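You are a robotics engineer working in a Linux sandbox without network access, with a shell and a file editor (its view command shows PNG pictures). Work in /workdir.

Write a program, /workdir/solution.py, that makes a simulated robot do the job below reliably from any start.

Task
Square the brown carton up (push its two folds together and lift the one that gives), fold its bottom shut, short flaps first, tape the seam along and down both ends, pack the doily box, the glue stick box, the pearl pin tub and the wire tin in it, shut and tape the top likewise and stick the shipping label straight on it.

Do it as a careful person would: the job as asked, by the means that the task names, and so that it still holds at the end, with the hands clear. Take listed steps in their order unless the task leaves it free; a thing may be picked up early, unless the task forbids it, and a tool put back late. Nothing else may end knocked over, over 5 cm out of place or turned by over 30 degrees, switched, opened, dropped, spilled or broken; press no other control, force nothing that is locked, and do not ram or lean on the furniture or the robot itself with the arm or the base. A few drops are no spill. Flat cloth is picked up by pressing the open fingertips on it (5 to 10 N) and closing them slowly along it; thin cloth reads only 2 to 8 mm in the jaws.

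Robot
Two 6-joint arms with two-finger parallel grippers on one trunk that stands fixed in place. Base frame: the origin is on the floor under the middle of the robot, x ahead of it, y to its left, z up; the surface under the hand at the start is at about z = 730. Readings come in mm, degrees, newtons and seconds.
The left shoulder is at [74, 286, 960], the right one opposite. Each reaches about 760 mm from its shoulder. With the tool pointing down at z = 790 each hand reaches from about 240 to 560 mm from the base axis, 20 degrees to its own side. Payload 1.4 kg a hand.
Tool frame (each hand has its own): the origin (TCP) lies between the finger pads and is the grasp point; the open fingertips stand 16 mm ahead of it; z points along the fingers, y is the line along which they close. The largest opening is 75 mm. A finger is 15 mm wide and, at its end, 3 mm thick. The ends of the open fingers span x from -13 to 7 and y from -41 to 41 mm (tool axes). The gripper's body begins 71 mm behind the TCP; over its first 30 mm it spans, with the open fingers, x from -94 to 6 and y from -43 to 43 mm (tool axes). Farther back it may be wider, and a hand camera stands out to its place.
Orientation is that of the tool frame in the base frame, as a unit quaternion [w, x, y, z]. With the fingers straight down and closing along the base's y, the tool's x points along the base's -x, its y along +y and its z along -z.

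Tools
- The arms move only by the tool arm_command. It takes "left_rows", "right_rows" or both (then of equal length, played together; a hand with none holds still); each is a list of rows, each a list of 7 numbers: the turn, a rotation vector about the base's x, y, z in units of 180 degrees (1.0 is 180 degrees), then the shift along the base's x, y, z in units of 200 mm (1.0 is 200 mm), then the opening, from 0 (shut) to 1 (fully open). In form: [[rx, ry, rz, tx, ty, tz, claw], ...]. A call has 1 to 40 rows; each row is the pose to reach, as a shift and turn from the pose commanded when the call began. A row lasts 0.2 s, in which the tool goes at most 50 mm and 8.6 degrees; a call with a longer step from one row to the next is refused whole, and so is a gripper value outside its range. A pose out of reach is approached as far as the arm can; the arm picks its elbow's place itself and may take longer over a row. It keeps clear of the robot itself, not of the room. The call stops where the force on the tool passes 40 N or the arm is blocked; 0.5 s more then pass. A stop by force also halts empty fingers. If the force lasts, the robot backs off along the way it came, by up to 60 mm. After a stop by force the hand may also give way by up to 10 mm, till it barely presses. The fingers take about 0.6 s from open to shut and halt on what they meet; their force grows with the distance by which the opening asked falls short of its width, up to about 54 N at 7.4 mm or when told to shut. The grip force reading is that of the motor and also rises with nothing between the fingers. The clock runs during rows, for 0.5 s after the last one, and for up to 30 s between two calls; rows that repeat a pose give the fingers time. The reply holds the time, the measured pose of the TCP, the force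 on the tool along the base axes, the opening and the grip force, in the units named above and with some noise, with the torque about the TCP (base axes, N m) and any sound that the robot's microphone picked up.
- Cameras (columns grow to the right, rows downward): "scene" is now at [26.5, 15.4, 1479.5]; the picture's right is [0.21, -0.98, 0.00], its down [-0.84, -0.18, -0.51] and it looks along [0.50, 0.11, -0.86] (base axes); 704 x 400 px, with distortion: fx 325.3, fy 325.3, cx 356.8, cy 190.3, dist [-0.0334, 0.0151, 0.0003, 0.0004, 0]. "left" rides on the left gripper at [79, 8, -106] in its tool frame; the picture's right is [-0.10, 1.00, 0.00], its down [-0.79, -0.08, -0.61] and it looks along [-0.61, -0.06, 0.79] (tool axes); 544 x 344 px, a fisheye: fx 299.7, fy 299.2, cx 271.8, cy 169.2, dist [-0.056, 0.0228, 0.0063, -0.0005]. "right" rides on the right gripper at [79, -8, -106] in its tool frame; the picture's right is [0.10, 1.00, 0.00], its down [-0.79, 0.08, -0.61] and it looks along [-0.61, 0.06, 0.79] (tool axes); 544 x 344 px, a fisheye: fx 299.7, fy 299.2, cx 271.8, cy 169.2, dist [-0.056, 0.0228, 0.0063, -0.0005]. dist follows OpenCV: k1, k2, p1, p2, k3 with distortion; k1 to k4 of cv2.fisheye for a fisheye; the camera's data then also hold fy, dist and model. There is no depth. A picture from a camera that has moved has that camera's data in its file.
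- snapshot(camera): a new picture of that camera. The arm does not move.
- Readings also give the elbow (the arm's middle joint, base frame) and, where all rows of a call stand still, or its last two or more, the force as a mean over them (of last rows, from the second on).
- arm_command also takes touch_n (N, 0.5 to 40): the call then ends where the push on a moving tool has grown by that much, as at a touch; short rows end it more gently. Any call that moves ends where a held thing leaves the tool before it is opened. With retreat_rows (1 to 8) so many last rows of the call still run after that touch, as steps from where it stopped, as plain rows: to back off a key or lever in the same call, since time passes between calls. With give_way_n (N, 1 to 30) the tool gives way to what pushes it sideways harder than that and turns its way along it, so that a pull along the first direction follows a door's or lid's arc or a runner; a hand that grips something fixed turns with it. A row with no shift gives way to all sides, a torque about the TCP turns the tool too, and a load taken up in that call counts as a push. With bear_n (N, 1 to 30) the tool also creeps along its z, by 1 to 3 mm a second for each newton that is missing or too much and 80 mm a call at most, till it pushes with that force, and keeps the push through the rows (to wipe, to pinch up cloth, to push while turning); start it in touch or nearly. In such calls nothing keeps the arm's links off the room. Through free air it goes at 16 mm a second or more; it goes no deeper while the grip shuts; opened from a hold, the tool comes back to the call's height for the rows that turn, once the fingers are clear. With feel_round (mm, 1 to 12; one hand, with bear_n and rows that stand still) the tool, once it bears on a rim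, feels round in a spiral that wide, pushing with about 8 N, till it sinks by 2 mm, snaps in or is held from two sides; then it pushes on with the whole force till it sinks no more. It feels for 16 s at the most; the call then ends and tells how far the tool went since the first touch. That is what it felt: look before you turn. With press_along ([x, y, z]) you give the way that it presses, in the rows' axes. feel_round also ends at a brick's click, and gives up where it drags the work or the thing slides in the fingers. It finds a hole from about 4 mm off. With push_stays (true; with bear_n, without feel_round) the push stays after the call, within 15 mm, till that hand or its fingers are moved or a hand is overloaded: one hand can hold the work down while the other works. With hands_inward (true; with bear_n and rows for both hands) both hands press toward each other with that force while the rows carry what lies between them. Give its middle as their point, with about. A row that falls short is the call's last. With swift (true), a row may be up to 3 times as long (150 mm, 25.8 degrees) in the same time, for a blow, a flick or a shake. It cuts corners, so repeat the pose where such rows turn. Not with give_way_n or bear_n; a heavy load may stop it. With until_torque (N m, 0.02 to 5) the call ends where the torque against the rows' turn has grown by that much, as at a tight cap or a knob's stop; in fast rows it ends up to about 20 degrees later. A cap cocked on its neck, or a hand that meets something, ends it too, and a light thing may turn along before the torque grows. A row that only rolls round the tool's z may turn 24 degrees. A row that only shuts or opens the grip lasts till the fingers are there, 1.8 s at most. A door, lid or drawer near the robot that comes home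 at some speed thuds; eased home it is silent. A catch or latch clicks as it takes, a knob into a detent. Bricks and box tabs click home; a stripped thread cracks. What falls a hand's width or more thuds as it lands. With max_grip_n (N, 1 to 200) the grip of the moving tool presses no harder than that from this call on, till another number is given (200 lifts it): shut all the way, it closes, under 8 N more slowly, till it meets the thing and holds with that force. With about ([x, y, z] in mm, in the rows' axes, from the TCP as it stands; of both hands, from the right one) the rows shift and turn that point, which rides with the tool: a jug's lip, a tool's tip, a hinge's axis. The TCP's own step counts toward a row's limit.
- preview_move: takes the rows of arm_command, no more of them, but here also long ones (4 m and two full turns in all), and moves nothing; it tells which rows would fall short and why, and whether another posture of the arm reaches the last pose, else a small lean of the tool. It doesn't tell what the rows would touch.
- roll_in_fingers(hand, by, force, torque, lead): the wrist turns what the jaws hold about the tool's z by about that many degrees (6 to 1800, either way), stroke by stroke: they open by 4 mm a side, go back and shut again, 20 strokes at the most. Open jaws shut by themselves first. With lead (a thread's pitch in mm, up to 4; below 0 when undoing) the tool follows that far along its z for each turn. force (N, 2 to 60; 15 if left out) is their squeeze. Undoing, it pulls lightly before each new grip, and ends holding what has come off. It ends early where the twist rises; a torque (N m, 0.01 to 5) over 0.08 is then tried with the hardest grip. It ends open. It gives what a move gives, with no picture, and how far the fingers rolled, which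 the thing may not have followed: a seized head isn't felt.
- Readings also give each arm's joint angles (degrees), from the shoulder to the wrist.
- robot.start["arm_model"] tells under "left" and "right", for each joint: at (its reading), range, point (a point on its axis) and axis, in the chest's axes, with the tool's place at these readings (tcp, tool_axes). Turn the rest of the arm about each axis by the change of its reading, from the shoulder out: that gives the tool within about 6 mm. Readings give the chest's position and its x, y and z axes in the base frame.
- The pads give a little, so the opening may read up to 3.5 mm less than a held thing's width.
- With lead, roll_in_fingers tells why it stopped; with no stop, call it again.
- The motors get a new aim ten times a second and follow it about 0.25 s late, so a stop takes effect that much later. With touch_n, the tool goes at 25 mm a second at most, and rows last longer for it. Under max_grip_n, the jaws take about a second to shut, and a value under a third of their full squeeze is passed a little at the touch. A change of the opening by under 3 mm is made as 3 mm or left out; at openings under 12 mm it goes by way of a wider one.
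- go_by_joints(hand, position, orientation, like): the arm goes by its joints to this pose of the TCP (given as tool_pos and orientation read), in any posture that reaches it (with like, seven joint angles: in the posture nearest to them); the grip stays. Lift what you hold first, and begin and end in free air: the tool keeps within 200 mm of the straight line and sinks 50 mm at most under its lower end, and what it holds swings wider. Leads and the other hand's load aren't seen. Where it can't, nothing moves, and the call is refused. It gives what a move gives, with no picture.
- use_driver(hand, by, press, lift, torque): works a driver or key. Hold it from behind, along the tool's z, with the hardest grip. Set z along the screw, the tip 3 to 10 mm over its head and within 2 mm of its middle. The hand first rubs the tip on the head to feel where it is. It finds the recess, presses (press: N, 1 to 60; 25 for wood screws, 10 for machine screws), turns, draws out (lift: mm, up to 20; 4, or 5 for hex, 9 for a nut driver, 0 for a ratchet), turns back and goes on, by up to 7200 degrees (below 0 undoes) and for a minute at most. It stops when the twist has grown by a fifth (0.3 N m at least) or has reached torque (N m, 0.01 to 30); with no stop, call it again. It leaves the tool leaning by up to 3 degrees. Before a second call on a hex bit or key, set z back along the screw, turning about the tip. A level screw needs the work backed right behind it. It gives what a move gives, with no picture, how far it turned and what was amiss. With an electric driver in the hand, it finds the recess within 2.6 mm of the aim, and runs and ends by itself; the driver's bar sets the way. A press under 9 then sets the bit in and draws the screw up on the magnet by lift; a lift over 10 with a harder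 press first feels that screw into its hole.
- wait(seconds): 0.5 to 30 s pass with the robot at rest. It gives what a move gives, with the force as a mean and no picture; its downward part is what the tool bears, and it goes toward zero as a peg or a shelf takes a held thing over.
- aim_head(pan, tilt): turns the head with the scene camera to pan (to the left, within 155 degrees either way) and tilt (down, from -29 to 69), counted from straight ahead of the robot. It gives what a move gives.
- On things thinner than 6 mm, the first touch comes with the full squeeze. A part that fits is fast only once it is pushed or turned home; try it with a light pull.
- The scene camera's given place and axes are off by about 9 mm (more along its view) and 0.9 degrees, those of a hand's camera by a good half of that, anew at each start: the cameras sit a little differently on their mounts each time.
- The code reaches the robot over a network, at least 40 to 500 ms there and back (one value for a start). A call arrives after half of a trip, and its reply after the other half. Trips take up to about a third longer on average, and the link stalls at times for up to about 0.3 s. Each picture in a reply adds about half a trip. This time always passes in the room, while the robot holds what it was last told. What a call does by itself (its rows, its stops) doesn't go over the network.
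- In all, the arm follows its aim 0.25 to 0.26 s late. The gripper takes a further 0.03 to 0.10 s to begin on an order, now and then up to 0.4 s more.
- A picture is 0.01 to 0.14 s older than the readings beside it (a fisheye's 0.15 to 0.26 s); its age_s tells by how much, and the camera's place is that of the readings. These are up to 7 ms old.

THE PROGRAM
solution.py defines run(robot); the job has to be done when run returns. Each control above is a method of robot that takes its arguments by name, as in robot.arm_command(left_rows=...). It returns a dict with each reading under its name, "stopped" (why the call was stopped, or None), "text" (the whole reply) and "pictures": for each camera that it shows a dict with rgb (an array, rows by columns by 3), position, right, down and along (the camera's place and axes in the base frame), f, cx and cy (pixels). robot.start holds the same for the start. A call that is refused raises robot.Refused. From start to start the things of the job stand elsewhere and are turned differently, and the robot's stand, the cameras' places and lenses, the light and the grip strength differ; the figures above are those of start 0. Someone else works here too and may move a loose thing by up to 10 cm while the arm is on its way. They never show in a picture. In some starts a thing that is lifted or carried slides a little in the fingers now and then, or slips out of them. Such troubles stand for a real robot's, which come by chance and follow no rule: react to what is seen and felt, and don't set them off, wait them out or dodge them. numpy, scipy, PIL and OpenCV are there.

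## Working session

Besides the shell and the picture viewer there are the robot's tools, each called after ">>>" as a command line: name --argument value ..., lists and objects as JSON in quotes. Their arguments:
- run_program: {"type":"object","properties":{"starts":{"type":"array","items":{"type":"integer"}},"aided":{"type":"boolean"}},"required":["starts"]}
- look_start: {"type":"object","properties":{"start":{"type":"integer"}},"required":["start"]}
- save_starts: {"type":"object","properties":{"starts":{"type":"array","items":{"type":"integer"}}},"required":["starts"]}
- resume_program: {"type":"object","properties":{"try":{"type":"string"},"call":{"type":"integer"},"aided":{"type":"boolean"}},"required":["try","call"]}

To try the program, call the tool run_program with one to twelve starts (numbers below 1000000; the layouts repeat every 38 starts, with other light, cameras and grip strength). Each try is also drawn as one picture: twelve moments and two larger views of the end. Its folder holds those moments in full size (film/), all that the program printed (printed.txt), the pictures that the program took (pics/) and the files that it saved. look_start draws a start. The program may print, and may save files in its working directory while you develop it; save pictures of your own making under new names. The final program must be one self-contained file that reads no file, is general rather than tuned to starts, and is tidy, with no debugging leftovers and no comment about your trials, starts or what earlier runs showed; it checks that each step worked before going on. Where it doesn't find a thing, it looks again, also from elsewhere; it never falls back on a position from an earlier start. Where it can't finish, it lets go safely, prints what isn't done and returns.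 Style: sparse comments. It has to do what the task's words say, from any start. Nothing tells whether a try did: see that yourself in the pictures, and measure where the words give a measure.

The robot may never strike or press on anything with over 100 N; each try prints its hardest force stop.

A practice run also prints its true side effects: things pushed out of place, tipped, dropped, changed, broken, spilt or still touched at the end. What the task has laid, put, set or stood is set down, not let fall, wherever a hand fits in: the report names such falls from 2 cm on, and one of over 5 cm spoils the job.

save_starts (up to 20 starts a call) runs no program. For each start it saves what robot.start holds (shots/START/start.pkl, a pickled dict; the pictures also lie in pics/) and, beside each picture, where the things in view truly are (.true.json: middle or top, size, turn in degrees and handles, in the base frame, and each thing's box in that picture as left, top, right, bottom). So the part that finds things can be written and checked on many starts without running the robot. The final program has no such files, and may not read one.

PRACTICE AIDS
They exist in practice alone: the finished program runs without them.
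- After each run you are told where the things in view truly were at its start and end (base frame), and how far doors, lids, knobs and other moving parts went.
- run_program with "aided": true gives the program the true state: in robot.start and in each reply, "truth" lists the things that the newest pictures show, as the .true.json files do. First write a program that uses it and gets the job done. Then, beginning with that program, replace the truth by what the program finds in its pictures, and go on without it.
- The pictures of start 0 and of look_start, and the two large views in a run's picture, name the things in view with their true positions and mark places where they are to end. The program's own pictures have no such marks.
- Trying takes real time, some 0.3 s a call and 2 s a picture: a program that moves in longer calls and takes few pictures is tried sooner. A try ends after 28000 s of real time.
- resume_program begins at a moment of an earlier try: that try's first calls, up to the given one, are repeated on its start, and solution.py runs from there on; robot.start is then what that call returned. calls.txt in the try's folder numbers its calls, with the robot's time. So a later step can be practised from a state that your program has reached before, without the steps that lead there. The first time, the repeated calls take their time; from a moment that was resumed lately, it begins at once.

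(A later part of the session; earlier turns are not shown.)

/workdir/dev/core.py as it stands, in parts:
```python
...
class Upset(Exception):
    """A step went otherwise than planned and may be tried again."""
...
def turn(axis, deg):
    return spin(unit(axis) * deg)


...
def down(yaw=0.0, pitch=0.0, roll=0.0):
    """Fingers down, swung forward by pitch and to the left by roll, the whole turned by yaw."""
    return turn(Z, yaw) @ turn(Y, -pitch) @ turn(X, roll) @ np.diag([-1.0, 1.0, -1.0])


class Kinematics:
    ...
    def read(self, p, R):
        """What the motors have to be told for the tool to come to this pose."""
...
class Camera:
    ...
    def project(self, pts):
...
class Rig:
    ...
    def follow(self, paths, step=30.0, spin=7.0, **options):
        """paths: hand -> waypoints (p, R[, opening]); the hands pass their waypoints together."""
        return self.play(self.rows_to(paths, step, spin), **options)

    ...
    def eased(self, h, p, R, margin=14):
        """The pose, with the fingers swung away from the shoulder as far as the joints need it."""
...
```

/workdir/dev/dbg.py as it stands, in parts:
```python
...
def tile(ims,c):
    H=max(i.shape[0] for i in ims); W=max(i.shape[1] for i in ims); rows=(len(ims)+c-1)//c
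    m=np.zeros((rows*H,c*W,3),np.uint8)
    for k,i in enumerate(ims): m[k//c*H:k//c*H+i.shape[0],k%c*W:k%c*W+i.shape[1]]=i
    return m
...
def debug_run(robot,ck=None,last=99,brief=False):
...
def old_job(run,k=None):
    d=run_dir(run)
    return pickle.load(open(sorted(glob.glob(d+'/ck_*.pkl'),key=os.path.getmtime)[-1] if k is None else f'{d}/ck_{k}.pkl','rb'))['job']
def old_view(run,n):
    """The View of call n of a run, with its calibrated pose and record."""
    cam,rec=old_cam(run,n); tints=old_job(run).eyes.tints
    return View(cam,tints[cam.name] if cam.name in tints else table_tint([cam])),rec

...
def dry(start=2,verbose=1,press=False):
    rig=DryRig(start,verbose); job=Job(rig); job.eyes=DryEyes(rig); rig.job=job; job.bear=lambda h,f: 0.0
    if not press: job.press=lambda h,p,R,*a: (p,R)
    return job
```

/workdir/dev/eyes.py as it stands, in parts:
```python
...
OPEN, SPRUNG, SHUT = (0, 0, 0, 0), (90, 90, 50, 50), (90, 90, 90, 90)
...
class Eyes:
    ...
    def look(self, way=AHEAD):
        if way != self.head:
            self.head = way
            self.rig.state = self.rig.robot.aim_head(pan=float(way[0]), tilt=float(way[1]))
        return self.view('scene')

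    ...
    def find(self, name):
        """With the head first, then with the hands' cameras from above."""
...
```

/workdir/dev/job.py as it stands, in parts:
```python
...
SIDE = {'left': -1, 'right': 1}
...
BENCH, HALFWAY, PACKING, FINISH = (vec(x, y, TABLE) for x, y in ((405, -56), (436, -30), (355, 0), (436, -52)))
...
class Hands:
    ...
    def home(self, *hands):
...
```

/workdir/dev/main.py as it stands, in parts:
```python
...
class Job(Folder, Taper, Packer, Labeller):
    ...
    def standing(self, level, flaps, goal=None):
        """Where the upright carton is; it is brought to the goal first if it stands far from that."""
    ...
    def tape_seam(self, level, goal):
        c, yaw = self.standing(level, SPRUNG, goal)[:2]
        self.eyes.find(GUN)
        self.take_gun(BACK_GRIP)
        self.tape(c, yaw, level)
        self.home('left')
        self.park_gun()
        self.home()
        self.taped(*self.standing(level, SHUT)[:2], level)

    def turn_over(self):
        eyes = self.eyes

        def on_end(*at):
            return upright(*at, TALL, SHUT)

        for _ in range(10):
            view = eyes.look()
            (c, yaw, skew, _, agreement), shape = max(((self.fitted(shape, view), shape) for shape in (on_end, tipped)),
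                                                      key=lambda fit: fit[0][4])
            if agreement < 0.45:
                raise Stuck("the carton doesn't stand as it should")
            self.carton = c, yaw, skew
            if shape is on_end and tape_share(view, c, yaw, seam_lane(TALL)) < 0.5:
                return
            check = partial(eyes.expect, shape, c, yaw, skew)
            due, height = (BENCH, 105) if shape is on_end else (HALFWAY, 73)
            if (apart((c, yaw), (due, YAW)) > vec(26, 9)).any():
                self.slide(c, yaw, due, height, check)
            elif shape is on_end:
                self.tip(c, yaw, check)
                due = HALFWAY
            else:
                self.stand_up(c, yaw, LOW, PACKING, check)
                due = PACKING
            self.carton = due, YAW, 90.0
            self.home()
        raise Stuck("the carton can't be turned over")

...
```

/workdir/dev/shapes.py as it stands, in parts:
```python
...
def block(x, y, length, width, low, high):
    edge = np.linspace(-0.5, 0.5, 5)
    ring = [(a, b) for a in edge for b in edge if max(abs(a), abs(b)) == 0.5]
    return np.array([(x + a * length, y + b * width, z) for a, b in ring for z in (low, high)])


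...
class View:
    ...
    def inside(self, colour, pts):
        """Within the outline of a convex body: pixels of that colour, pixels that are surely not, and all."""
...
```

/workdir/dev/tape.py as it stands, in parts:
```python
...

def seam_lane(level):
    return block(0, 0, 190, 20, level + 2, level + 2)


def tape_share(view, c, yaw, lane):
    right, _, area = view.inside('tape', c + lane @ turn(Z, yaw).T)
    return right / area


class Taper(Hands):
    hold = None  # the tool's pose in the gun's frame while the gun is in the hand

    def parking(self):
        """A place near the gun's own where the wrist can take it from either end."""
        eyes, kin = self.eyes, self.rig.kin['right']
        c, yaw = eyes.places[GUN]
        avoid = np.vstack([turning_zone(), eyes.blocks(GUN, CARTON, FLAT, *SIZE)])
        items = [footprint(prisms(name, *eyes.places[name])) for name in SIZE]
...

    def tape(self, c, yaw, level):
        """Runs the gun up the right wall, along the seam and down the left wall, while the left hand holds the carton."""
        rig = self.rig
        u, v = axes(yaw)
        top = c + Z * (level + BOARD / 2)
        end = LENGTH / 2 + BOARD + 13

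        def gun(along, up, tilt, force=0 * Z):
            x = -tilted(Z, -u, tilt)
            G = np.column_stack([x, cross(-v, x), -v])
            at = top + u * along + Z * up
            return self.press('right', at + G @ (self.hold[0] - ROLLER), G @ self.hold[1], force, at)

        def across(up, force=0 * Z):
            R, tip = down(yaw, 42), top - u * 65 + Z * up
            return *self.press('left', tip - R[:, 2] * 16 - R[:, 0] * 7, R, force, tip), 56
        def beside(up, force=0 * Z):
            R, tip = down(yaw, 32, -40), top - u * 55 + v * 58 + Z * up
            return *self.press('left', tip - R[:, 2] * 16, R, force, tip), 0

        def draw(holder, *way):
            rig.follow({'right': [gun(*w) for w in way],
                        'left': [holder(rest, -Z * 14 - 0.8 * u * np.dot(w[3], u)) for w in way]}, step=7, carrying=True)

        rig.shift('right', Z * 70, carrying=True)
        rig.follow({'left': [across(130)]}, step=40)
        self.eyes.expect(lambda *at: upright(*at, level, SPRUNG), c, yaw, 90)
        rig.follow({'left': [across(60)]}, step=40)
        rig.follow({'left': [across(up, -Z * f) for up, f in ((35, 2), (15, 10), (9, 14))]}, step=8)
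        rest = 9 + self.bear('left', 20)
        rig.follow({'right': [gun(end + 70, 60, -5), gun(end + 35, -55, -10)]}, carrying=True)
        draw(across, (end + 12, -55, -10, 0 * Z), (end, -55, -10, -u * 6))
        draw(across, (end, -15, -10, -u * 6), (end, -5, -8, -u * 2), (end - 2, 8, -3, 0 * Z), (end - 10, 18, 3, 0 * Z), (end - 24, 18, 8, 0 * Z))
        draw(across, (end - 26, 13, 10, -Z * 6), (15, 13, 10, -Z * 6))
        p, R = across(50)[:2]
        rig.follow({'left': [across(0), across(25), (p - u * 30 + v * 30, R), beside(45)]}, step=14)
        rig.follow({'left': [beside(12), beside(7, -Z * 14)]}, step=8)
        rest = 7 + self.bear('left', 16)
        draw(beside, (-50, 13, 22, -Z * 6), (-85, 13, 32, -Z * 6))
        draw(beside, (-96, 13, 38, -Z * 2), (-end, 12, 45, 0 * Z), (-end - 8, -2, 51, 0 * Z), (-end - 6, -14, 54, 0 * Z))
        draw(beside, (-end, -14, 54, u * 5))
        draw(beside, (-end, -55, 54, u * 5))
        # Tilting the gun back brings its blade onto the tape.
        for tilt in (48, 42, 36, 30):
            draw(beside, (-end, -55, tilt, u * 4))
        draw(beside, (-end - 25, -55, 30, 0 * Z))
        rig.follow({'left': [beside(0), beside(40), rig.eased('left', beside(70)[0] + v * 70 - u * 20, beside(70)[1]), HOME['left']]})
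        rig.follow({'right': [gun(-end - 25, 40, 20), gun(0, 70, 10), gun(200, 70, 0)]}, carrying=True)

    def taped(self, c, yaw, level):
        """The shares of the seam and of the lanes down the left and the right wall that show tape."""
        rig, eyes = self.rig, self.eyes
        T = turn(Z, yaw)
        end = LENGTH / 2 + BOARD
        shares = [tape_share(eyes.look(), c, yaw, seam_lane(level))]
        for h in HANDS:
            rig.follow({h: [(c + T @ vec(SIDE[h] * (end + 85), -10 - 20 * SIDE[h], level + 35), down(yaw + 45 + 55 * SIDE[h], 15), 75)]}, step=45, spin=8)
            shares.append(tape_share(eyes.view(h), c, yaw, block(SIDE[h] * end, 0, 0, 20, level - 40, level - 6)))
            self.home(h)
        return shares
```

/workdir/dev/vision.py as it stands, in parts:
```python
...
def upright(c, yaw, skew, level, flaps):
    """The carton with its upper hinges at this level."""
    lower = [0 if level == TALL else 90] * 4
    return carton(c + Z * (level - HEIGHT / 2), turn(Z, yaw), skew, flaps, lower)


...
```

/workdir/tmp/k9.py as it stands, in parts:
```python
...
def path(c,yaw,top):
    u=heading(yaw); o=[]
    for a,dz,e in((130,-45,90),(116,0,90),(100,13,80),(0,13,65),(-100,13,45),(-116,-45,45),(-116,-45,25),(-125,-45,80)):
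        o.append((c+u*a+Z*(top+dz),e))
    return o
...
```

>>> resume_program --try "094_start2" --call 386 --aided true

```text
start 2: the program ran to its end; ended at 837 s after 74 calls; force stops 0; side effects: none; picture: runs/095_start2/film.png
truly, at the start (base frame, mm): brown carton middle [386.0, 0.0, 732.0], turned -88.0 degrees; doily box middle [496.0, 194.0, 746.0], turned -64.0 degrees; brown carton inside top [347.0, -1.0, 803.0], turned -88.0 degrees; glue stick box middle [346.0, 247.0, 741.0], turned -36.0 degrees; pearl pin tub middle [630.0, -142.0, 747.0], turned 127.0 degrees; wire tin middle [788.0, -315.0, 743.0], turned 159.0 degrees; shipping label middle [539.0, 330.0, 805.0], turned -91.0 degrees; doily ruffle middle [202.0, 558.0, 769.0], turned -16.0 degrees; doily ruffle middle [285.0, 574.0, 769.0], turned 31.0 degrees; doily ruffle middle [186.0, 643.0, 769.0], turned -157.0 degrees; doily ruffle middle [268.0, 659.0, 769.0], turned -110.0 degrees; ribbon bow middle [390.0, 595.0, 762.0], turned 101.0 degrees; teal tape gun middle [497.0, -400.0, 759.0], turned 16.0 degrees; pick board middle [277.0, 617.0, 743.0], turned -79.0 degrees; doily ruffle middle [351.0, 675.0, 769.0], turned -63.0 degrees; brown carton right bottom flap middle [315.0, -173.0, 734.0], turned to -0.0 degrees (shut 90.0, open 0.0)
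truly, at the end (base frame, mm): brown carton middle [481.0, 3.0, 777.0], turned -46.0 degrees; shipping label middle [539.0, 330.0, 805.0], turned -91.0 degrees; doily ruffle middle [202.0, 558.0, 769.0], turned -16.0 degrees; doily ruffle middle [285.0, 574.0, 769.0], turned 31.0 degrees; ribbon bow middle [390.0, 595.0, 762.0], turned 101.0 degrees; doily ruffle middle [186.0, 643.0, 769.0], turned -157.0 degrees; doily ruffle middle [268.0, 659.0, 769.0], turned -110.0 degrees; pick board middle [277.0, 617.0, 743.0], turned -79.0 degrees; doily ruffle middle [351.0, 675.0, 769.0], turned -63.0 degrees; teal tape gun middle [520.0, -418.0, 759.0], turned 57.0 degrees; label feeder middle [565.0, 330.0, 767.0], turned -91.0 degrees; brown carton back wall middle [382.0, -101.0, 777.0], turned to 92.7 degrees (shut 90.0, open 0.0); brown carton back top flap middle [408.0, -76.0, 823.0], turned to 90.2 degrees (shut 90.0, open 0.0); brown carton right top flap middle [476.0, -97.0, 819.0], turned to 90.0 degrees (shut 90.0, open 0.0); brown carton right wall middle [502.0, -122.0, 777.0], turned to 87.3 degrees (shut 90.0, open 0.0)
truly, parts that move: brown carton right bottom flap turns from 90 (shut) to 0 (open) degrees: -0 at the start, -0 to 164.1 on the way, 89.7 at the end; brown carton left wall turns from 90 (shut) to 0 (open) degrees: 2 at the start, 2 to 135 on the way, 87.3 at the end; brown carton left bottom flap turns from 90 (shut) to 0 (open) degrees: 0 at the start, -5.7 to 101.1 on the way, 89.7 at the end; brown carton left top flap turns from 90 (shut) to 0 (open) degrees: 0 at the start, -5.8 to 97.6 on the way, 90 at the end; brown carton front bottom flap turns from 90 (shut) to 0 (open) degrees: 0 at the start, -0.2 to 90.6 on the way, 90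 at the end; brown carton front top flap turns from 90 (shut) to 0 (open) degrees: 0 at the start, -12.4 to 90.4 on the way, 90.3 at the end; brown carton back wall turns from 90 (shut) to 0 (open) degrees: 178 at the start, 45 to 178 on the way, 92.7 at the end; brown carton back bottom flap turns from 90 (shut) to 0 (open) degrees: 0 at the start, -1.9 to 90.4 on the way, 90 at the end
== 12 taping the top call 386 t0 | c[480, 4, 777] y-46 t90 bbf=90 btf=53 fbf=90 ftf=50 lbf=90 ltf=89 lw=87 rbf=90 rtf=89 | doily -21,-18,23 y2 t0 | glue -15,37,18 y0 t0 | pearl 0,-10,56 y-67 t0 | wire -63,-12,52 y11 t0
at 24 
at 18 
at 12 
at 6 
z -55 rip [ 6.6 -5.  -3.6]
z -50 snap, rip [ 5.5 -5.5 -6.3]
z -45  [ 4.3 -4.9 -6.6]
z -40 rip [ 4.6 -5.8 -5.8]
z -35  [ 5.6 -5.4 -5.9]
z -30  [ 6.8 -4.5 -5.6]
z -25  [ 4.9 -4.6 -5.5]
z -20 rip [ 4.9 -4.5 -5.2]
z -20 rip, rip, riprip, rip, riprip [-4.6  3.1 -2. ]
z -25 rip [-4.8  4.3 -2.5]
z -30  [-5.   3.7 -3.3]
z -35  [-5.5  3.8 -2.2]
z -40  [-4.2  3.6 -3.1]
z -45 rip [-3.7  4.2 -2.3]
z -50 snap, rip [-5.5  3.  -2.6]
z -55  [-5.1  3.1 -2.3]
@460 taped [1.0, 1.0, 0.01] 0.3s
== 13 putting the tape gun back call 460 t837 | c[481, 3, 777] y-46 t90 bbf=90 btf=90 fbf=90 ftf=90 lbf=90 ltf=90 lw=87 rbf=90 rtf=90 | doily -22,-19,23 y2 t0 | glue -16,38,18 y0 t0 | pearl -1,-10,56 y-67 t0 | wire -63,-12,52 y11 t0
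```

```bash
cd /workdir/dev; cat > ../tmp/t_leg.py <<'E'
import sys; sys.path.insert(0,'/workdir/dev')
from dbg import *
ims=[]
for run,n,k,level,h in (('094',236,6,TALL,None),('094',239,6,TALL,'left'),('094',243,6,TALL,'right'),('094',430,13,LOW,None),('094',433,13,LOW,'left'),('094',437,13,LOW,'right')):
    view,rec=old_view(run,n); c,yaw,_=old_job(run,k).carton; T=turn(Z,yaw); end=LENGTH/2+BOARD
    im=np.ascontiguousarray(view.cam.rgb[...,::-1]); o=[]
    for y in range(-60,61,10):
        P=np.array([(x,y,level+2) for x in range(-90,91,10)] if h is None else [(SIDE[h]*end,y,level-z) for z in range(10,36,3)])
        px=view.cam.project(c+P@T.T); w=map_coordinates(view.cam.warmth,px.T[::-1],order=1); o.append(np.median(w))
        for q in px: cv2.circle(im,tuple(int(a) for a in q),0,(0,255,0) if abs(y)<=20 else (255,0,0),-1)
    print(n,np.round(o,2).tolist()); ims.append(im[:344,100:644] if h is None else im[::-1,::-1])
cv2.imwrite('/workdir/tmp/a.png',tile(ims,3))
E
python3 ../tmp/t_leg.py
```

```text
236 [0.8600000143051147, 0.8700000047683716, 0.8799999952316284, 0.8899999856948853, 1.7400000095367432, 1.7899999618530273, 1.7899999618530273, 1.809999942779541, 1.7300000190734863, 0.9300000071525574, 0.9399999976158142, 0.949999988079071, 0.949999988079071]
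239 [0.8999999761581421, 0.9100000262260437, 0.9200000166893005, 0.9300000071525574, 1.5099999904632568, 1.4600000381469727, 1.3799999952316284, 1.3600000143051147, 1.3300000429153442, 0.949999988079071, 0.550000011920929, 0.25, 0.8999999761581421]
243 [0.9300000071525574, 0.9599999785423279, 0.9599999785423279, 0.9800000190734863, 1.2899999618530273, 1.25, 1.2400000095367432, 1.0399999618530273, 0.30000001192092896, 0.3799999952316284, 0.3700000047683716, 0.5199999809265137, 0.9900000095367432]
430 [0.8899999856948853, 0.8899999856948853, 0.8999999761581421, 0.9200000166893005, 1.7400000095367432, 1.7799999713897705, 1.7799999713897705, 1.809999942779541, 1.5800000429153442, 0.9200000166893005, 0.9300000071525574, 0.9300000071525574, 0.9300000071525574]
433 [0.9100000262260437, 0.8999999761581421, 0.9100000262260437, 0.8999999761581421, 1.309999942779541, 1.2599999904632568, 1.2400000095367432, 1.2300000190734863, 1.2599999904632568, 0.9200000166893005, 0.5099999904632568, 0.23999999463558197, 0.27000001072883606]
437 [0.8899999856948853, 0.8999999761581421, 0.9200000166893005, 1.0199999809265137, 1.159999966621399, 1.1200000047683716, 1.1200000047683716, 1.0700000524520874, 0.23999999463558197, 0.28999999165534973, 0.30000001192092896, 0.28999999165534973, 0.05999999865889549]
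```

View /workdir/tmp/a.png

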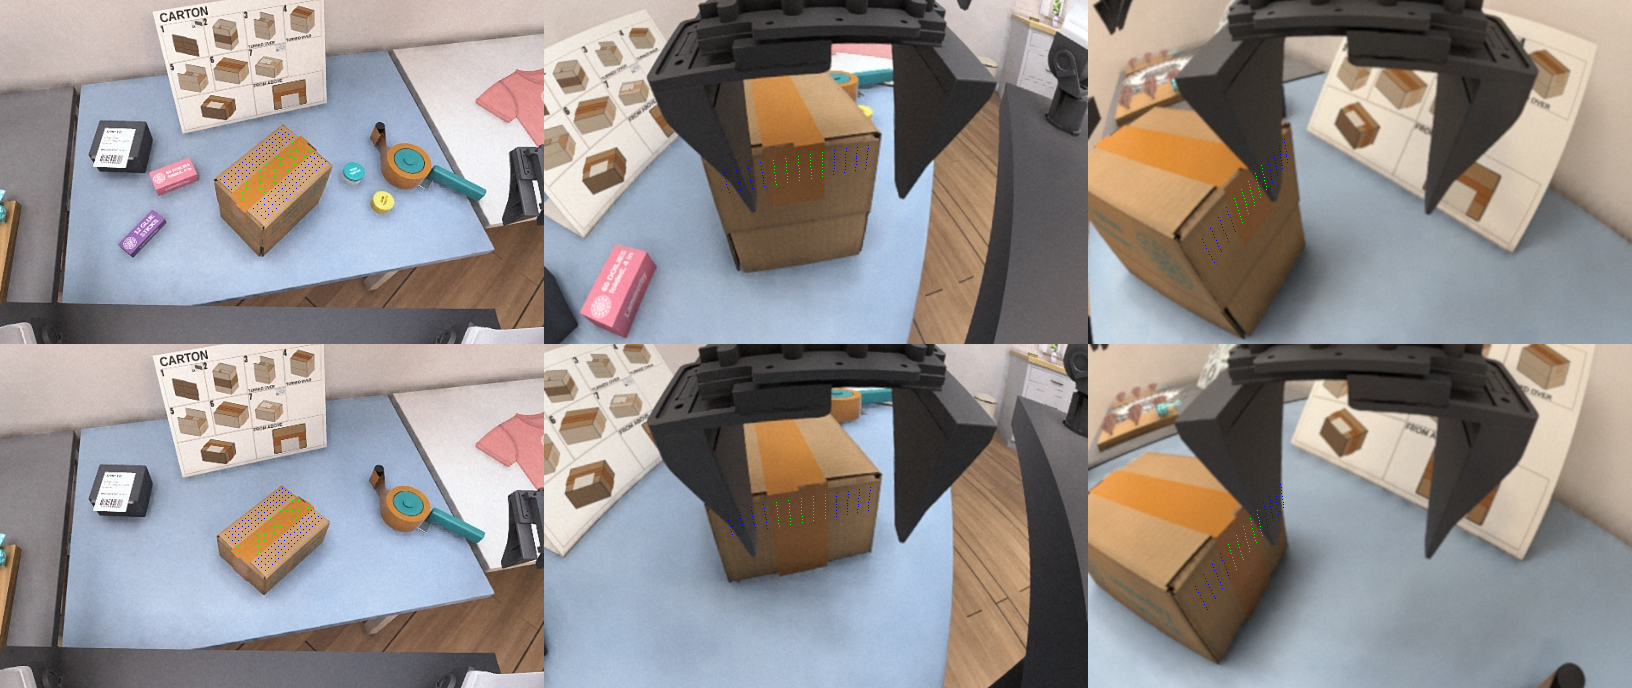

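```bash
cd /workdir/dev; python3 - <<'E'
s=open('tape.py').read()
old=s[s.index('def seam_lane'):s.index('class Taper')]
new='''def seam_share(view, c, yaw, level):
    """How much of the seam shows tape."""
    right, _, area = view.inside('tape', c + block(0, 0, 190, 20, level + 2, level + 2) @ turn(Z, yaw).T)
    return right / area


def leg_share(view, c, yaw, level, side):
    """How much of the lane down an end wall has a stronger colour than the card beside it."""
    def warmth(*across):
        pts = [[(side * (LENGTH / 2 + BOARD), y, level - depth) for y in across] for depth in range(8, 34, 3)]
        px = view.cam.project(c + np.array(pts) @ turn(Z, yaw).T)
        return np.median(map_coordinates(view.cam.warmth, px.T[::-1], order=1), 0)

    return np.mean(warmth(*range(-12, 13, 3)) > 1.12 * np.median(warmth(*range(-60, -39, 3))))


'''
s=s.replace(old,new)
s=s.replace('def tape(self, c, yaw, level):','def tape(self, c, yaw, level, flaps):')
s=s.replace('upright(*at, level, SPRUNG), c, yaw, 90)','upright(*at, level, flaps), c, yaw, 90)')
s=s.replace('''        end = LENGTH / 2 + BOARD + 13
''','''        end = LENGTH / 2 + BOARD + 13
        low = -55 if level == TALL else -43
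''')
body=s[s.index("        rig.follow({'right': [gun(end + 70"):s.index("        rig.follow({'left': [beside(0)")]
s=s.replace(body,body.replace('-55','low'))
old=s[s.index('    def taped(self'):]
new='''    def taped(self, c, yaw, level):
        """The shares of the seam and of the lanes down the left and the right wall that show tape."""
        shares = [seam_share(self.eyes.look(), c, yaw, level)]
        for h, along, across, way in (('left', -188, 0, 0), ('right', 175, -25, 148)):
            p = c + turn(Z, yaw) @ vec(along, across, level + 35)
            self.rig.follow({h: [self.rig.eased(h, p + Z * 60, down(yaw + way, 15)), (p, down(yaw + way, 15), 75)]}, step=45, spin=8)
            shares.append(leg_share(self.eyes.view(h), c, yaw, level, SIDE[h]))
            self.home(h)
        return shares
'''
s=s.replace(old,new)
open('tape.py','w').write(s)
s=open('main.py').read()
s=s.replace('''        c, yaw = self.standing(level, SPRUNG, goal)[:2]
        self.eyes.find(GUN)''','''        c, yaw, _, flaps, _ = self.standing(level, SPRUNG, goal)
        self.eyes.find(GUN)''')
s=s.replace('self.tape(c, yaw, level)','self.tape(c, yaw, level, flaps)')
s=s.replace('''        self.taped(*self.standing(level, SHUT)[:2], level)
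''','''        if min(self.taped(*self.standing(level, SHUT)[:2], level)) < 0.75:
            raise Upset("the tape doesn't run along the whole seam and down both ends")
''')
s=s.replace('tape_share(view, c, yaw, seam_lane(TALL))','seam_share(view, c, yaw, TALL)')
open('main.py','w').write(s)
E
cat > ../tmp/t_x.py <<'E'
import sys; sys.path.insert(0,'/workdir/dev')
from dbg import *
job=dry(2,2)
job.eyes.look=lambda *a: None; job.eyes.view=lambda h: None
import tape; tape.seam_share=lambda *a:1; tape.leg_share=lambda *a:1
for c,l in ((BENCH+vec(20,0,0),TALL),(FINISH,LOW)):
    for yaw in (-54,-36): job.taped(c,yaw,l); print()
E
python3 ../tmp/t_x.py
cat > /workdir/solution.py <<'E'
import sys; sys.path.insert(0,'/workdir/dev')
from dbg import *
def run(robot): debug_run(robot,brief=True)
E
```

```text
   taped:150 {'l': 20} gap 332 plate 107
   home:74<taped:152 {'l': 20} gap 332 plate 115
   taped:150 {'r': 9} gap 411 plate 122
   home:74<taped:152 {'r': 14} gap 409 plate 121

   taped:150 {'l': 20} gap 278 plate 78
   home:74<taped:152 {'l': 20} gap 278 plate 87
   taped:150 {'r': -99} gap -99 plate 121
   home:74<taped:152 {'r': -99} gap -99 plate 121

   taped:150 {'l': 22} gap 349 plate 86
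   home:74<taped:152 {'l': 20} gap 341 plate 103
   taped:150 {'r': 18} gap 414 plate 123
   home:74<taped:152 {'r': 18} gap 409 plate 121

   taped:150 {'l': 22} gap 295 plate 70
   home:74<taped:152 {'l': 20} gap 286 plate 76
   taped:150 {'r': -99} gap -99 plate 122
   home:74<taped:152 {'r': 7} gap 409 plate 121
```

```bash
cd /workdir/dev; python3 - <<'E'
s=open('tape.py').read()
s=s.replace("('right', 175, -25, 148)","('right', 170, -40, 140)")
s=s.replace("[self.rig.eased(h, p + Z * 60, down(yaw + way, 15)), (p, down(yaw + way, 15), 75)]","[(*self.rig.eased(h, p + Z * up, down(yaw + way, 15)), 75) for up in (60, 0)]")
open('tape.py','w').write(s)
E
python3 ../tmp/t_x.py | grep "'r'"
```

```text
   taped:150 {'r': 15} gap 412 plate 122
   home:74<taped:152 {'r': 15} gap 409 plate 121
   taped:150 {'r': 19} gap 411 plate 122
   home:74<taped:152 {'r': 19} gap 409 plate 121
   taped:150 {'r': 15} gap 415 plate 123
   home:74<taped:152 {'r': 19} gap 409 plate 121
   taped:150 {'r': 18} gap 413 plate 122
   home:74<taped:152 {'r': 19} gap 409 plate 121
```

>>> run_program --starts '[0,1,4,5]' --aided true

```text
start 0: the program ran to its end; ended at 260 s after 210 calls; force stops 0; side effects: none; picture: runs/096_start0/film.png
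truly, at the start (base frame, mm): brown carton middle [324.0, -78.0, 732.0], turned -70.0 degrees; doily box middle [226.0, 128.0, 746.0], turned -132.0 degrees; brown carton inside top [286.0, -91.0, 803.0], turned -70.0 degrees; glue stick box middle [236.0, 282.0, 741.0], turned 23.0 degrees; pearl pin tub middle [581.0, -277.0, 747.0], turned -10.0 degrees; wire tin middle [639.0, -344.0, 743.0], turned -171.0 degrees; shipping label middle [521.0, 232.0, 805.0], turned -92.0 degrees; brown carton left wall middle [313.0, -49.0, 738.0], turned to 2.0 degrees (shut 90.0, open 0.0); brown carton left bottom flap middle [241.0, -75.0, 738.0], turned to 0.0 degrees (shut 90.0, open 0.0); brown carton left top flap middle [386.0, -23.0, 738.0], turned to 0.0 degrees (shut 90.0, open 0.0); brown carton front bottom flap middle [247.0, -105.0, 732.0], turned to 0.0 degrees (shut 90.0, open 0.0); brown carton front top flap middle [400.0, -50.0, 732.0], turned to 0.0 degrees (shut 90.0, open 0.0); teal tape gun middle [451.0, -472.0, 759.0], turned 24.0 degrees; brown carton back bottom flap middle [294.0, -237.0, 741.0], turned to 0.0 degrees (shut 90.0, open 0.0); brown carton back wall middle [371.0, -209.0, 741.0], turned to 178.0 degrees (shut 90.0, open 0.0); brown carton back top flap middle [447.0, -182.0, 741.0], turned to 0.0 degrees (shut 90.0, open 0.0)
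truly, at the end (base frame, mm): doily box middle [226.0, 128.0, 746.0], turned -132.0 degrees; brown carton inside top [286.0, -91.0, 803.0], turned -70.0 degrees; glue stick box middle [236.0, 282.0, 741.0], turned 23.0 degrees; pearl pin tub middle [581.0, -277.0, 747.0], turned -10.0 degrees; wire tin middle [639.0, -344.0, 743.0], turned -171.0 degrees; shipping label middle [521.0, 232.0, 805.0], turned -92.0 degrees; doily ruffle middle [214.0, 504.0, 769.0], turned 31.0 degrees; ribbon bow middle [320.0, 524.0, 762.0], turned 101.0 degrees; doily ruffle middle [132.0, 488.0, 769.0], turned -16.0 degrees; doily ruffle middle [280.0, 604.0, 769.0], turned -63.0 degrees; doily ruffle middle [198.0, 588.0, 769.0], turned -110.0 degrees; pick board middle [206.0, 546.0, 743.0], turned -79.0 degrees; teal tape gun middle [451.0, -472.0, 759.0], turned 24.0 degrees; brown carton back bottom flap middle [294.0, -237.0, 741.0], turned to 0.0 degrees (shut 90.0, open 0.0); brown carton back wall middle [371.0, -209.0, 741.0], turned to 178.0 degrees (shut 90.0, open 0.0); label feeder middle [547.0, 231.0, 767.0], turned -92.0 degrees
truly, parts that move: brown carton left wall turns from 90 (shut) to 0 (open) degrees: 2 at the start, 2 to 2 on the way, 2 at the end; brown carton left bottom flap turns from 90 (shut) to 0 (open) degrees: 0 at the start, 0 to 0 on the way, 0 at the end; brown carton left top flap turns from 90 (shut) to 0 (open) degrees: 0 at the start, 0 to 0 on the way, 0 at the end; brown carton front bottom flap turns from 90 (shut) to 0 (open) degrees: 0 at the start, 0 to 0 on the way, 0 at the end; brown carton front top flap turns from 90 (shut) to 0 (open) degrees: 0 at the start, 0 to 0 on the way, 0 at the end; brown carton back bottom flap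 turns from 90 (shut) to 0 (open) degrees: 0 at the start, 0 to 0 on the way, 0 at the end; brown carton back wall turns from 90 (shut) to 0 (open) degrees: 178 at the start, 178 to 178 on the way, 178 at the end; brown carton back top flap turns from 90 (shut) to 0 (open) degrees: 0 at the start, 0 to 0 on the way, 0 at the end
  #51 calibrate:127<get_ready:98  R [ 244.8 -280.9  945. ] F[1.2 1.7 0.1] o75.0   {'right hand out of reach, approached as far as the arm can': "row 7 (row 7: the arm would meet the robot's body; short by 12.0 mm and 3.0 degrees)"}
!! #51 Upset out of reach calibrate:127<get_ready:98
  #103 calibrate:127<get_ready:98  R [ 250.1 -279.9  942.4] F[-0.1  0.   0.5] o75.0   {'right hand out of reach, approached as far as the arm can': "row 7 (row 7: the arm would meet the robot's body; short by 10.0 mm and 2.0 degrees)"}
!! #103 Upset out of reach calibrate:127<get_ready:98
  #155 calibrate:127<get_ready:98  R [ 246.5 -278.3  942.2] F[ 1.7  2.8 -0.5] o75.0   {'right hand out of reach, approached as far as the arm can': "row 7 (row 7: the arm would meet the robot's body; short by 12.0 mm and 3.0 degrees)"}
!! #155 Upset out of reach calibrate:127<get_ready:98
  #207 calibrate:127<get_ready:98  R [ 246.6 -280.6  942.2] F[0.  0.2 0.6] o75.0   {'right hand out of reach, approached as far as the arm can': "row 7 (row 7: the arm would meet the robot's body; short by 13.0 mm and 3.0 degrees)"}
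!! #207 Upset out of reach calibrate:127<get_ready:98
!! #210 Stuck out of reach attempt:18
STUCK in 0 finding the things c[324, -78, 732] y-70 t0 lw=2

start 1: the program ran to its end; ended at 335 s after 196 calls; force stops 0; side effects: none; picture: runs/096_start1/film.png
truly, at the start (base frame, mm): brown carton middle [374.0, -62.0, 732.0], turned -79.0 degrees; doily box middle [421.0, 171.0, 746.0], turned 13.0 degrees; brown carton inside top [335.0, -69.0, 803.0], turned -79.0 degrees; glue stick box middle [384.0, 356.0, 741.0], turned 84.0 degrees; pearl pin tub middle [769.0, -385.0, 747.0], turned 51.0 degrees; wire tin middle [683.0, -338.0, 743.0], turned -94.0 degrees; shipping label middle [549.0, 273.0, 805.0], turned -90.0 degrees; doily ruffle middle [285.0, 504.0, 769.0], turned 31.0 degrees; ribbon bow middle [390.0, 524.0, 762.0], turned 101.0 degrees; doily ruffle middle [351.0, 604.0, 769.0], turned -63.0 degrees; doily ruffle middle [268.0, 588.0, 769.0], turned -110.0 degrees; doily ruffle middle [202.0, 488.0, 769.0], turned -16.0 degrees; pick board middle [277.0, 546.0, 743.0], turned -79.0 degrees; doily ruffle middle [186.0, 572.0, 769.0], turned -157.0 degrees; label feeder middle [575.0, 273.0, 767.0], turned -90.0 degrees; teal tape gun middle [507.0, -485.0, 759.0], turned 21.0 degrees
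truly, at the end (base frame, mm): brown carton middle [360.0, -106.0, 846.0], turned -45.0 degrees; doily box middle [378.0, 239.0, 746.0], turned -10.0 degrees; brown carton inside top [411.0, -55.0, 886.0], turned -45.0 degrees; glue stick box middle [384.0, 356.0, 741.0], turned 84.0 degrees; pearl pin tub middle [769.0, -385.0, 747.0], turned 51.0 degrees; wire tin middle [554.0, -320.0, 743.0], turned -93.0 degrees; shipping label middle [549.0, 273.0, 805.0], turned -90.0 degrees; doily ruffle middle [285.0, 504.0, 769.0], turned 31.0 degrees; doily ruffle middle [202.0, 488.0, 769.0], turned -16.0 degrees; ribbon bow middle [390.0, 524.0, 762.0], turned 101.0 degrees; doily ruffle middle [268.0, 588.0, 769.0], turned -110.0 degrees; doily ruffle middle [186.0, 572.0, 769.0], turned -157.0 degrees; pick board middle [277.0, 546.0, 743.0], turned -79.0 degrees; doily ruffle middle [351.0, 604.0, 769.0], turned -63.0 degrees; teal tape gun middle [507.0, -485.0, 759.0], turned 21.0 degrees; brown carton front bottom flap middle [380.0, -86.0, 914.0], turned to 52.6 degrees (shut 90.0, open 0.0)
truly, parts that move: brown carton back bottom flap turns from 90 (shut) to 0 (open) degrees: 0 at the start, -1.3 to 90.4 on the way, 50.2 at the end; brown carton left wall turns from 90 (shut) to 0 (open) degrees: 2 at the start, 2 to 135 on the way, 87.3 at the end; brown carton left top flap turns from 90 (shut) to 0 (open) degrees: 0 at the start, 0 to 0 on the way, 0 at the end; brown carton left bottom flap turns from 90 (shut) to 0 (open) degrees: 0 at the start, -5.5 to 99.5 on the way, 88.7 at the end; brown carton front top flap turns from 90 (shut) to 0 (open) degrees: 0 at the start, -7 to 1.1 on the way, -1.1 at the end; brown carton front bottom flap turns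 from 90 (shut) to 0 (open) degrees: 0 at the start, 0 to 90.5 on the way, 52.6 at the end; brown carton back wall turns from 90 (shut) to 0 (open) degrees: 178 at the start, 45 to 178 on the way, 92.7 at the end; brown carton back top flap turns from 90 (shut) to 0 (open) degrees: 0 at the start, 0 to 8 on the way, 2 at the end
!! #166 Upset the pearl pin tub has moved confirm:114<take:42
!! #175 Upset the pearl pin tub has moved confirm:114<take:42
!! #184 Upset the pearl pin tub has moved confirm:114<take:42
!! #193 Upset the pearl pin tub has moved confirm:114<take:42
!! #196 Stuck the pearl pin tub has moved attempt:18
STUCK in 4 getting the tape gun ready c[360, -106, 846] y-45 t90 bbf=50 btf=2 fbf=53 lbf=89 lw=87 rbf=91

start 4: the program ran to its end; ended at 293 s after 147 calls; force stops 0; side effects: none; picture: runs/096_start4/film.png
truly, at the start (base frame, mm): brown carton middle [386.0, -143.0, 732.0], turned -83.0 degrees; doily box middle [390.0, 85.0, 746.0], turned -10.0 degrees; brown carton inside top [346.0, -148.0, 803.0], turned -83.0 degrees; glue stick box middle [331.0, 309.0, 741.0], turned 155.0 degrees; pearl pin tub middle [602.0, -252.0, 747.0], turned 42.0 degrees; wire tin middle [658.0, -312.0, 743.0], turned -84.0 degrees; shipping label middle [562.0, 288.0, 805.0], turned -84.0 degrees; brown carton right bottom flap middle [330.0, -322.0, 734.0], turned to -0.0 degrees (shut 90.0, open 0.0); brown carton back bottom flap middle [323.0, -292.0, 741.0], turned to 0.0 degrees (shut 90.0, open 0.0); brown carton left wall middle [382.0, -113.0, 738.0], turned to 2.0 degrees (shut 90.0, open 0.0); brown carton left bottom flap middle [305.0, -123.0, 738.0], turned to 0.0 degrees (shut 90.0, open 0.0); teal tape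 gun middle [474.0, -450.0, 759.0], turned 20.0 degrees; brown carton left top flap middle [459.0, -104.0, 738.0], turned to 0.0 degrees (shut 90.0, open 0.0); brown carton back wall middle [403.0, -282.0, 741.0], turned to 178.0 degrees (shut 90.0, open 0.0); brown carton front bottom flap middle [305.0, -154.0, 732.0], turned to 0.0 degrees (shut 90.0, open 0.0); brown carton front top flap middle [466.0, -133.0, 732.0], turned to 0.0 degrees (shut 90.0, open 0.0)
truly, at the end (base frame, mm): brown carton middle [365.0, -113.0, 846.0], turned -44.0 degrees; doily box middle [286.0, 221.0, 746.0], turned -19.0 degrees; brown carton inside top [415.0, -62.0, 886.0], turned -44.0 degrees; glue stick box middle [331.0, 309.0, 741.0], turned 155.0 degrees; pearl pin tub middle [602.0, -252.0, 747.0], turned 42.0 degrees; wire tin middle [658.0, -312.0, 743.0], turned -84.0 degrees; shipping label middle [562.0, 288.0, 805.0], turned -84.0 degrees; doily ruffle middle [249.0, 539.0, 769.0], turned 31.0 degrees; doily ruffle middle [167.0, 523.0, 769.0], turned -16.0 degrees; ribbon bow middle [355.0, 559.0, 762.0], turned 101.0 degrees; doily ruffle middle [233.0, 623.0, 769.0], turned -110.0 degrees; pick board middle [241.0, 581.0, 743.0], turned -79.0 degrees; doily ruffle middle [316.0, 639.0, 769.0], turned -63.0 degrees; doily ruffle middle [151.0, 607.0, 769.0], turned -157.0 degrees; teal tape gun middle [474.0, -450.0, 759.0], turned 20.0 degrees; brown carton front bottom flap middle [384.0, -93.0, 914.0], turned to 52.6 degrees (shut 90.0, open 0.0)
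truly, parts that move: brown carton right bottom flap turns from 90 (shut) to 0 (open) degrees: -0 at the start, -0 to 159.9 on the way, 91.6 at the end; brown carton back bottom flap turns from 90 (shut) to 0 (open) degrees: 0 at the start, -1.3 to 90.4 on the way, 50.5 at the end; brown carton left wall turns from 90 (shut) to 0 (open) degrees: 2 at the start, 2 to 135 on the way, 87.3 at the end; brown carton left bottom flap turns from 90 (shut) to 0 (open) degrees: 0 at the start, -5.7 to 96.8 on the way, 88.7 at the end; brown carton left top flap turns from 90 (shut) to 0 (open) degrees: 0 at the start, 0 to 0 on the way, 0 at the end; brown carton back wall turns from 90 (shut) to 0 (open) degrees: 178 at the start, 45 to 178 on the way, 92.7 at the end; brown carton front bottom flap turns from 90 (shut) to 0 (open) degrees: 0 at the start, 0 to 90.5 on the way, 52.6 at the end; brown carton front top flap turns from 90 (shut) to 0 (open) degrees: 0 at the start, -4.9 to 1.1 on the way, 0.1 at the end
!! #147 Stuck the carton doesn't stand as it should standing:67<shut_flaps:143
STUCK in 3 folding the bottom shut c[365, -113, 846] y-44 t90 bbf=50 fbf=53 lbf=89 lw=87 rbf=92

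start 5: the program ran to its end; ended at 266 s after 145 calls; force stops 0; side effects: none; picture: runs/096_start5/film.png
truly, at the start (base frame, mm): brown carton middle [319.0, -80.0, 732.0], turned -51.0 degrees; doily box middle [430.0, 112.0, 746.0], turned -31.0 degrees; brown carton inside top [289.0, -105.0, 803.0], turned -51.0 degrees; glue stick box middle [284.0, 119.0, 741.0], turned -145.0 degrees; pearl pin tub middle [593.0, -295.0, 747.0], turned -167.0 degrees; wire tin middle [653.0, -371.0, 743.0], turned -29.0 degrees; shipping label middle [567.0, 284.0, 805.0], turned -113.0 degrees; brown carton left top flap middle [361.0, -8.0, 738.0], turned to 0.0 degrees (shut 90.0, open 0.0); brown carton front top flap middle [383.0, -29.0, 732.0], turned to 0.0 degrees (shut 90.0, open 0.0); brown carton left wall middle [301.0, -57.0, 738.0], turned to 2.0 degrees (shut 90.0, open 0.0); teal tape gun middle [436.0, -485.0, 759.0], turned 21.0 degrees; brown carton left bottom flap middle [240.0, -105.0, 738.0], turned to 0.0 degrees (shut 90.0, open 0.0); brown carton front bottom flap middle [256.0, -131.0, 732.0], turned to 0.0 degrees (shut 90.0, open 0.0); brown carton back top flap middle [471.0, -137.0, 741.0], turned to 0.0 degrees (shut 90.0, open 0.0); brown carton back wall middle [408.0, -189.0, 741.0], turned to 178.0 degrees (shut 90.0, open 0.0); label feeder middle [591.0, 274.0, 767.0], turned -113.0 degrees
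truly, at the end (base frame, mm): brown carton middle [349.0, -99.0, 846.0], turned -45.0 degrees; doily box middle [414.0, 284.0, 746.0], turned -62.0 degrees; brown carton inside top [400.0, -48.0, 886.0], turned -45.0 degrees; glue stick box middle [299.0, 237.0, 741.0], turned 166.0 degrees; pearl pin tub middle [593.0, -295.0, 747.0], turned -167.0 degrees; wire tin middle [653.0, -371.0, 743.0], turned -29.0 degrees; shipping label middle [567.0, 284.0, 805.0], turned -113.0 degrees; brown carton right bottom flap middle [481.0, -133.0, 924.0], turned to -0.0 degrees (shut 90.0, open 0.0); brown carton right wall middle [481.0, -133.0, 846.0], turned to 77.4 degrees (shut 90.0, open 0.0); brown carton right top flap middle [481.0, -133.0, 769.0], turned to 0.0 degrees (shut 90.0, open 0.0); brown carton back bottom flap middle [470.0, -21.0, 928.0], turned to -0.8 degrees (shut 90.0, open 0.0); brown carton front bottom flap middle [349.0, -99.0, 928.0], turned to 0.1 degrees (shut 90.0, open 0.0); brown carton back wall middle [470.0, -22.0, 846.0], turned to 102.6 degrees (shut 90.0, open 0.0); doily ruffle middle [214.0, 504.0, 769.0], turned 31.0 degrees; brown carton back top flap middle [470.0, -22.0, 765.0], turned to 0.0 degrees (shut 90.0, open 0.0); brown carton front top flap middle [349.0, -99.0, 765.0], turned to 1.0 degrees (shut 90.0, open 0.0)
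truly, parts that move: brown carton left top flap turns from 90 (shut) to 0 (open) degrees: 0 at the start, 0 to 0 on the way, 0 at the end; brown carton front top flap turns from 90 (shut) to 0 (open) degrees: 0 at the start, 0 to 1 on the way, 1 at the end; brown carton left wall turns from 90 (shut) to 0 (open) degrees: 2 at the start, 2 to 134.7 on the way, 77.4 at the end; brown carton left bottom flap turns from 90 (shut) to 0 (open) degrees: 0 at the start, 0 to 0 on the way, 0 at the end; brown carton front bottom flap turns from 90 (shut) to 0 (open) degrees: 0 at the start, 0 to 0.1 on the way, 0.1 at the end; brown carton back top flap turns from 90 (shut) to 0 (open) degrees: 0 at the start, 0 to 0 on the way, 0 at the end; brown carton back wall turns from 90 (shut) to 0 (open) degrees: 178 at the start, 45.3 to 178 on the way, 102.6 at the end; brown carton right bottom flap turns from 90 (shut) to 0 (open) degrees: -0 at the start, -0 to -0 on the way, -0 at the end
  #127 go:261<carry:267  L [  80.5   32.3 1015.6] F[5.8 7.5 0.1] o29.6 R [ 186.8 -503.7 1015.9] F[ 0.5 -1.   0.6] o5.2   {'left hand out of reach, approached as far as the arm can': "row 11 (row 11: the arm would meet the robot's body; short by 7.0 mm and 1.0 degrees)"}
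!! #127 Upset out of reach go:261<carry:267
  #132 go:261<carry:267  L [  92.7   15.2 1016.8] F[7.5 7.7 2.1] o22.6 R [ 281.9 -474.2 1000.6] F[ 0.6  0.2 -1.3] o9.2   {'left hand out of reach, approached as far as the arm can': "row 12 (row 12: the arm would meet the robot's body; short by 43.0 mm and 4.0 degrees)"}
!! #132 Upset out of reach go:261<carry:267
  #137 go:261<carry:267  L [ 103.6  -25.4 1012.7] F[ 1.4 -0.4  0.3] o17.0 R [ 367.3 -418.6  985.1] F[-0.4  1.  -1. ] o11.1   {'left hand out of reach, approached as far as the arm can': 'row 13 (row 13: joint 6 at its end (1 is at the shoulder); short by 38.0 mm and 4.0 degrees)'}
!! #137 Upset out of reach go:261<carry:267
  #142 go:261<carry:267  L [ 109.4  -33.8 1018.5] F[-0.1  1.8 -1.2] o15.9 R [ 425.1 -349.3  970.8] F[ 2.  -0.5  0.5] o10.7   {'left hand out of reach, approached as far as the arm can': 'row 13 (row 13: joint 6 at its end (1 is at the shoulder); short by 29.0 mm and 3.0 degrees)'}
!! #142 Upset out of reach go:261<carry:267
!! #145 Stuck out of reach attempt:18
STUCK in 3 folding the bottom shut c[349, -99, 846] y-45 t90 lw=77
```

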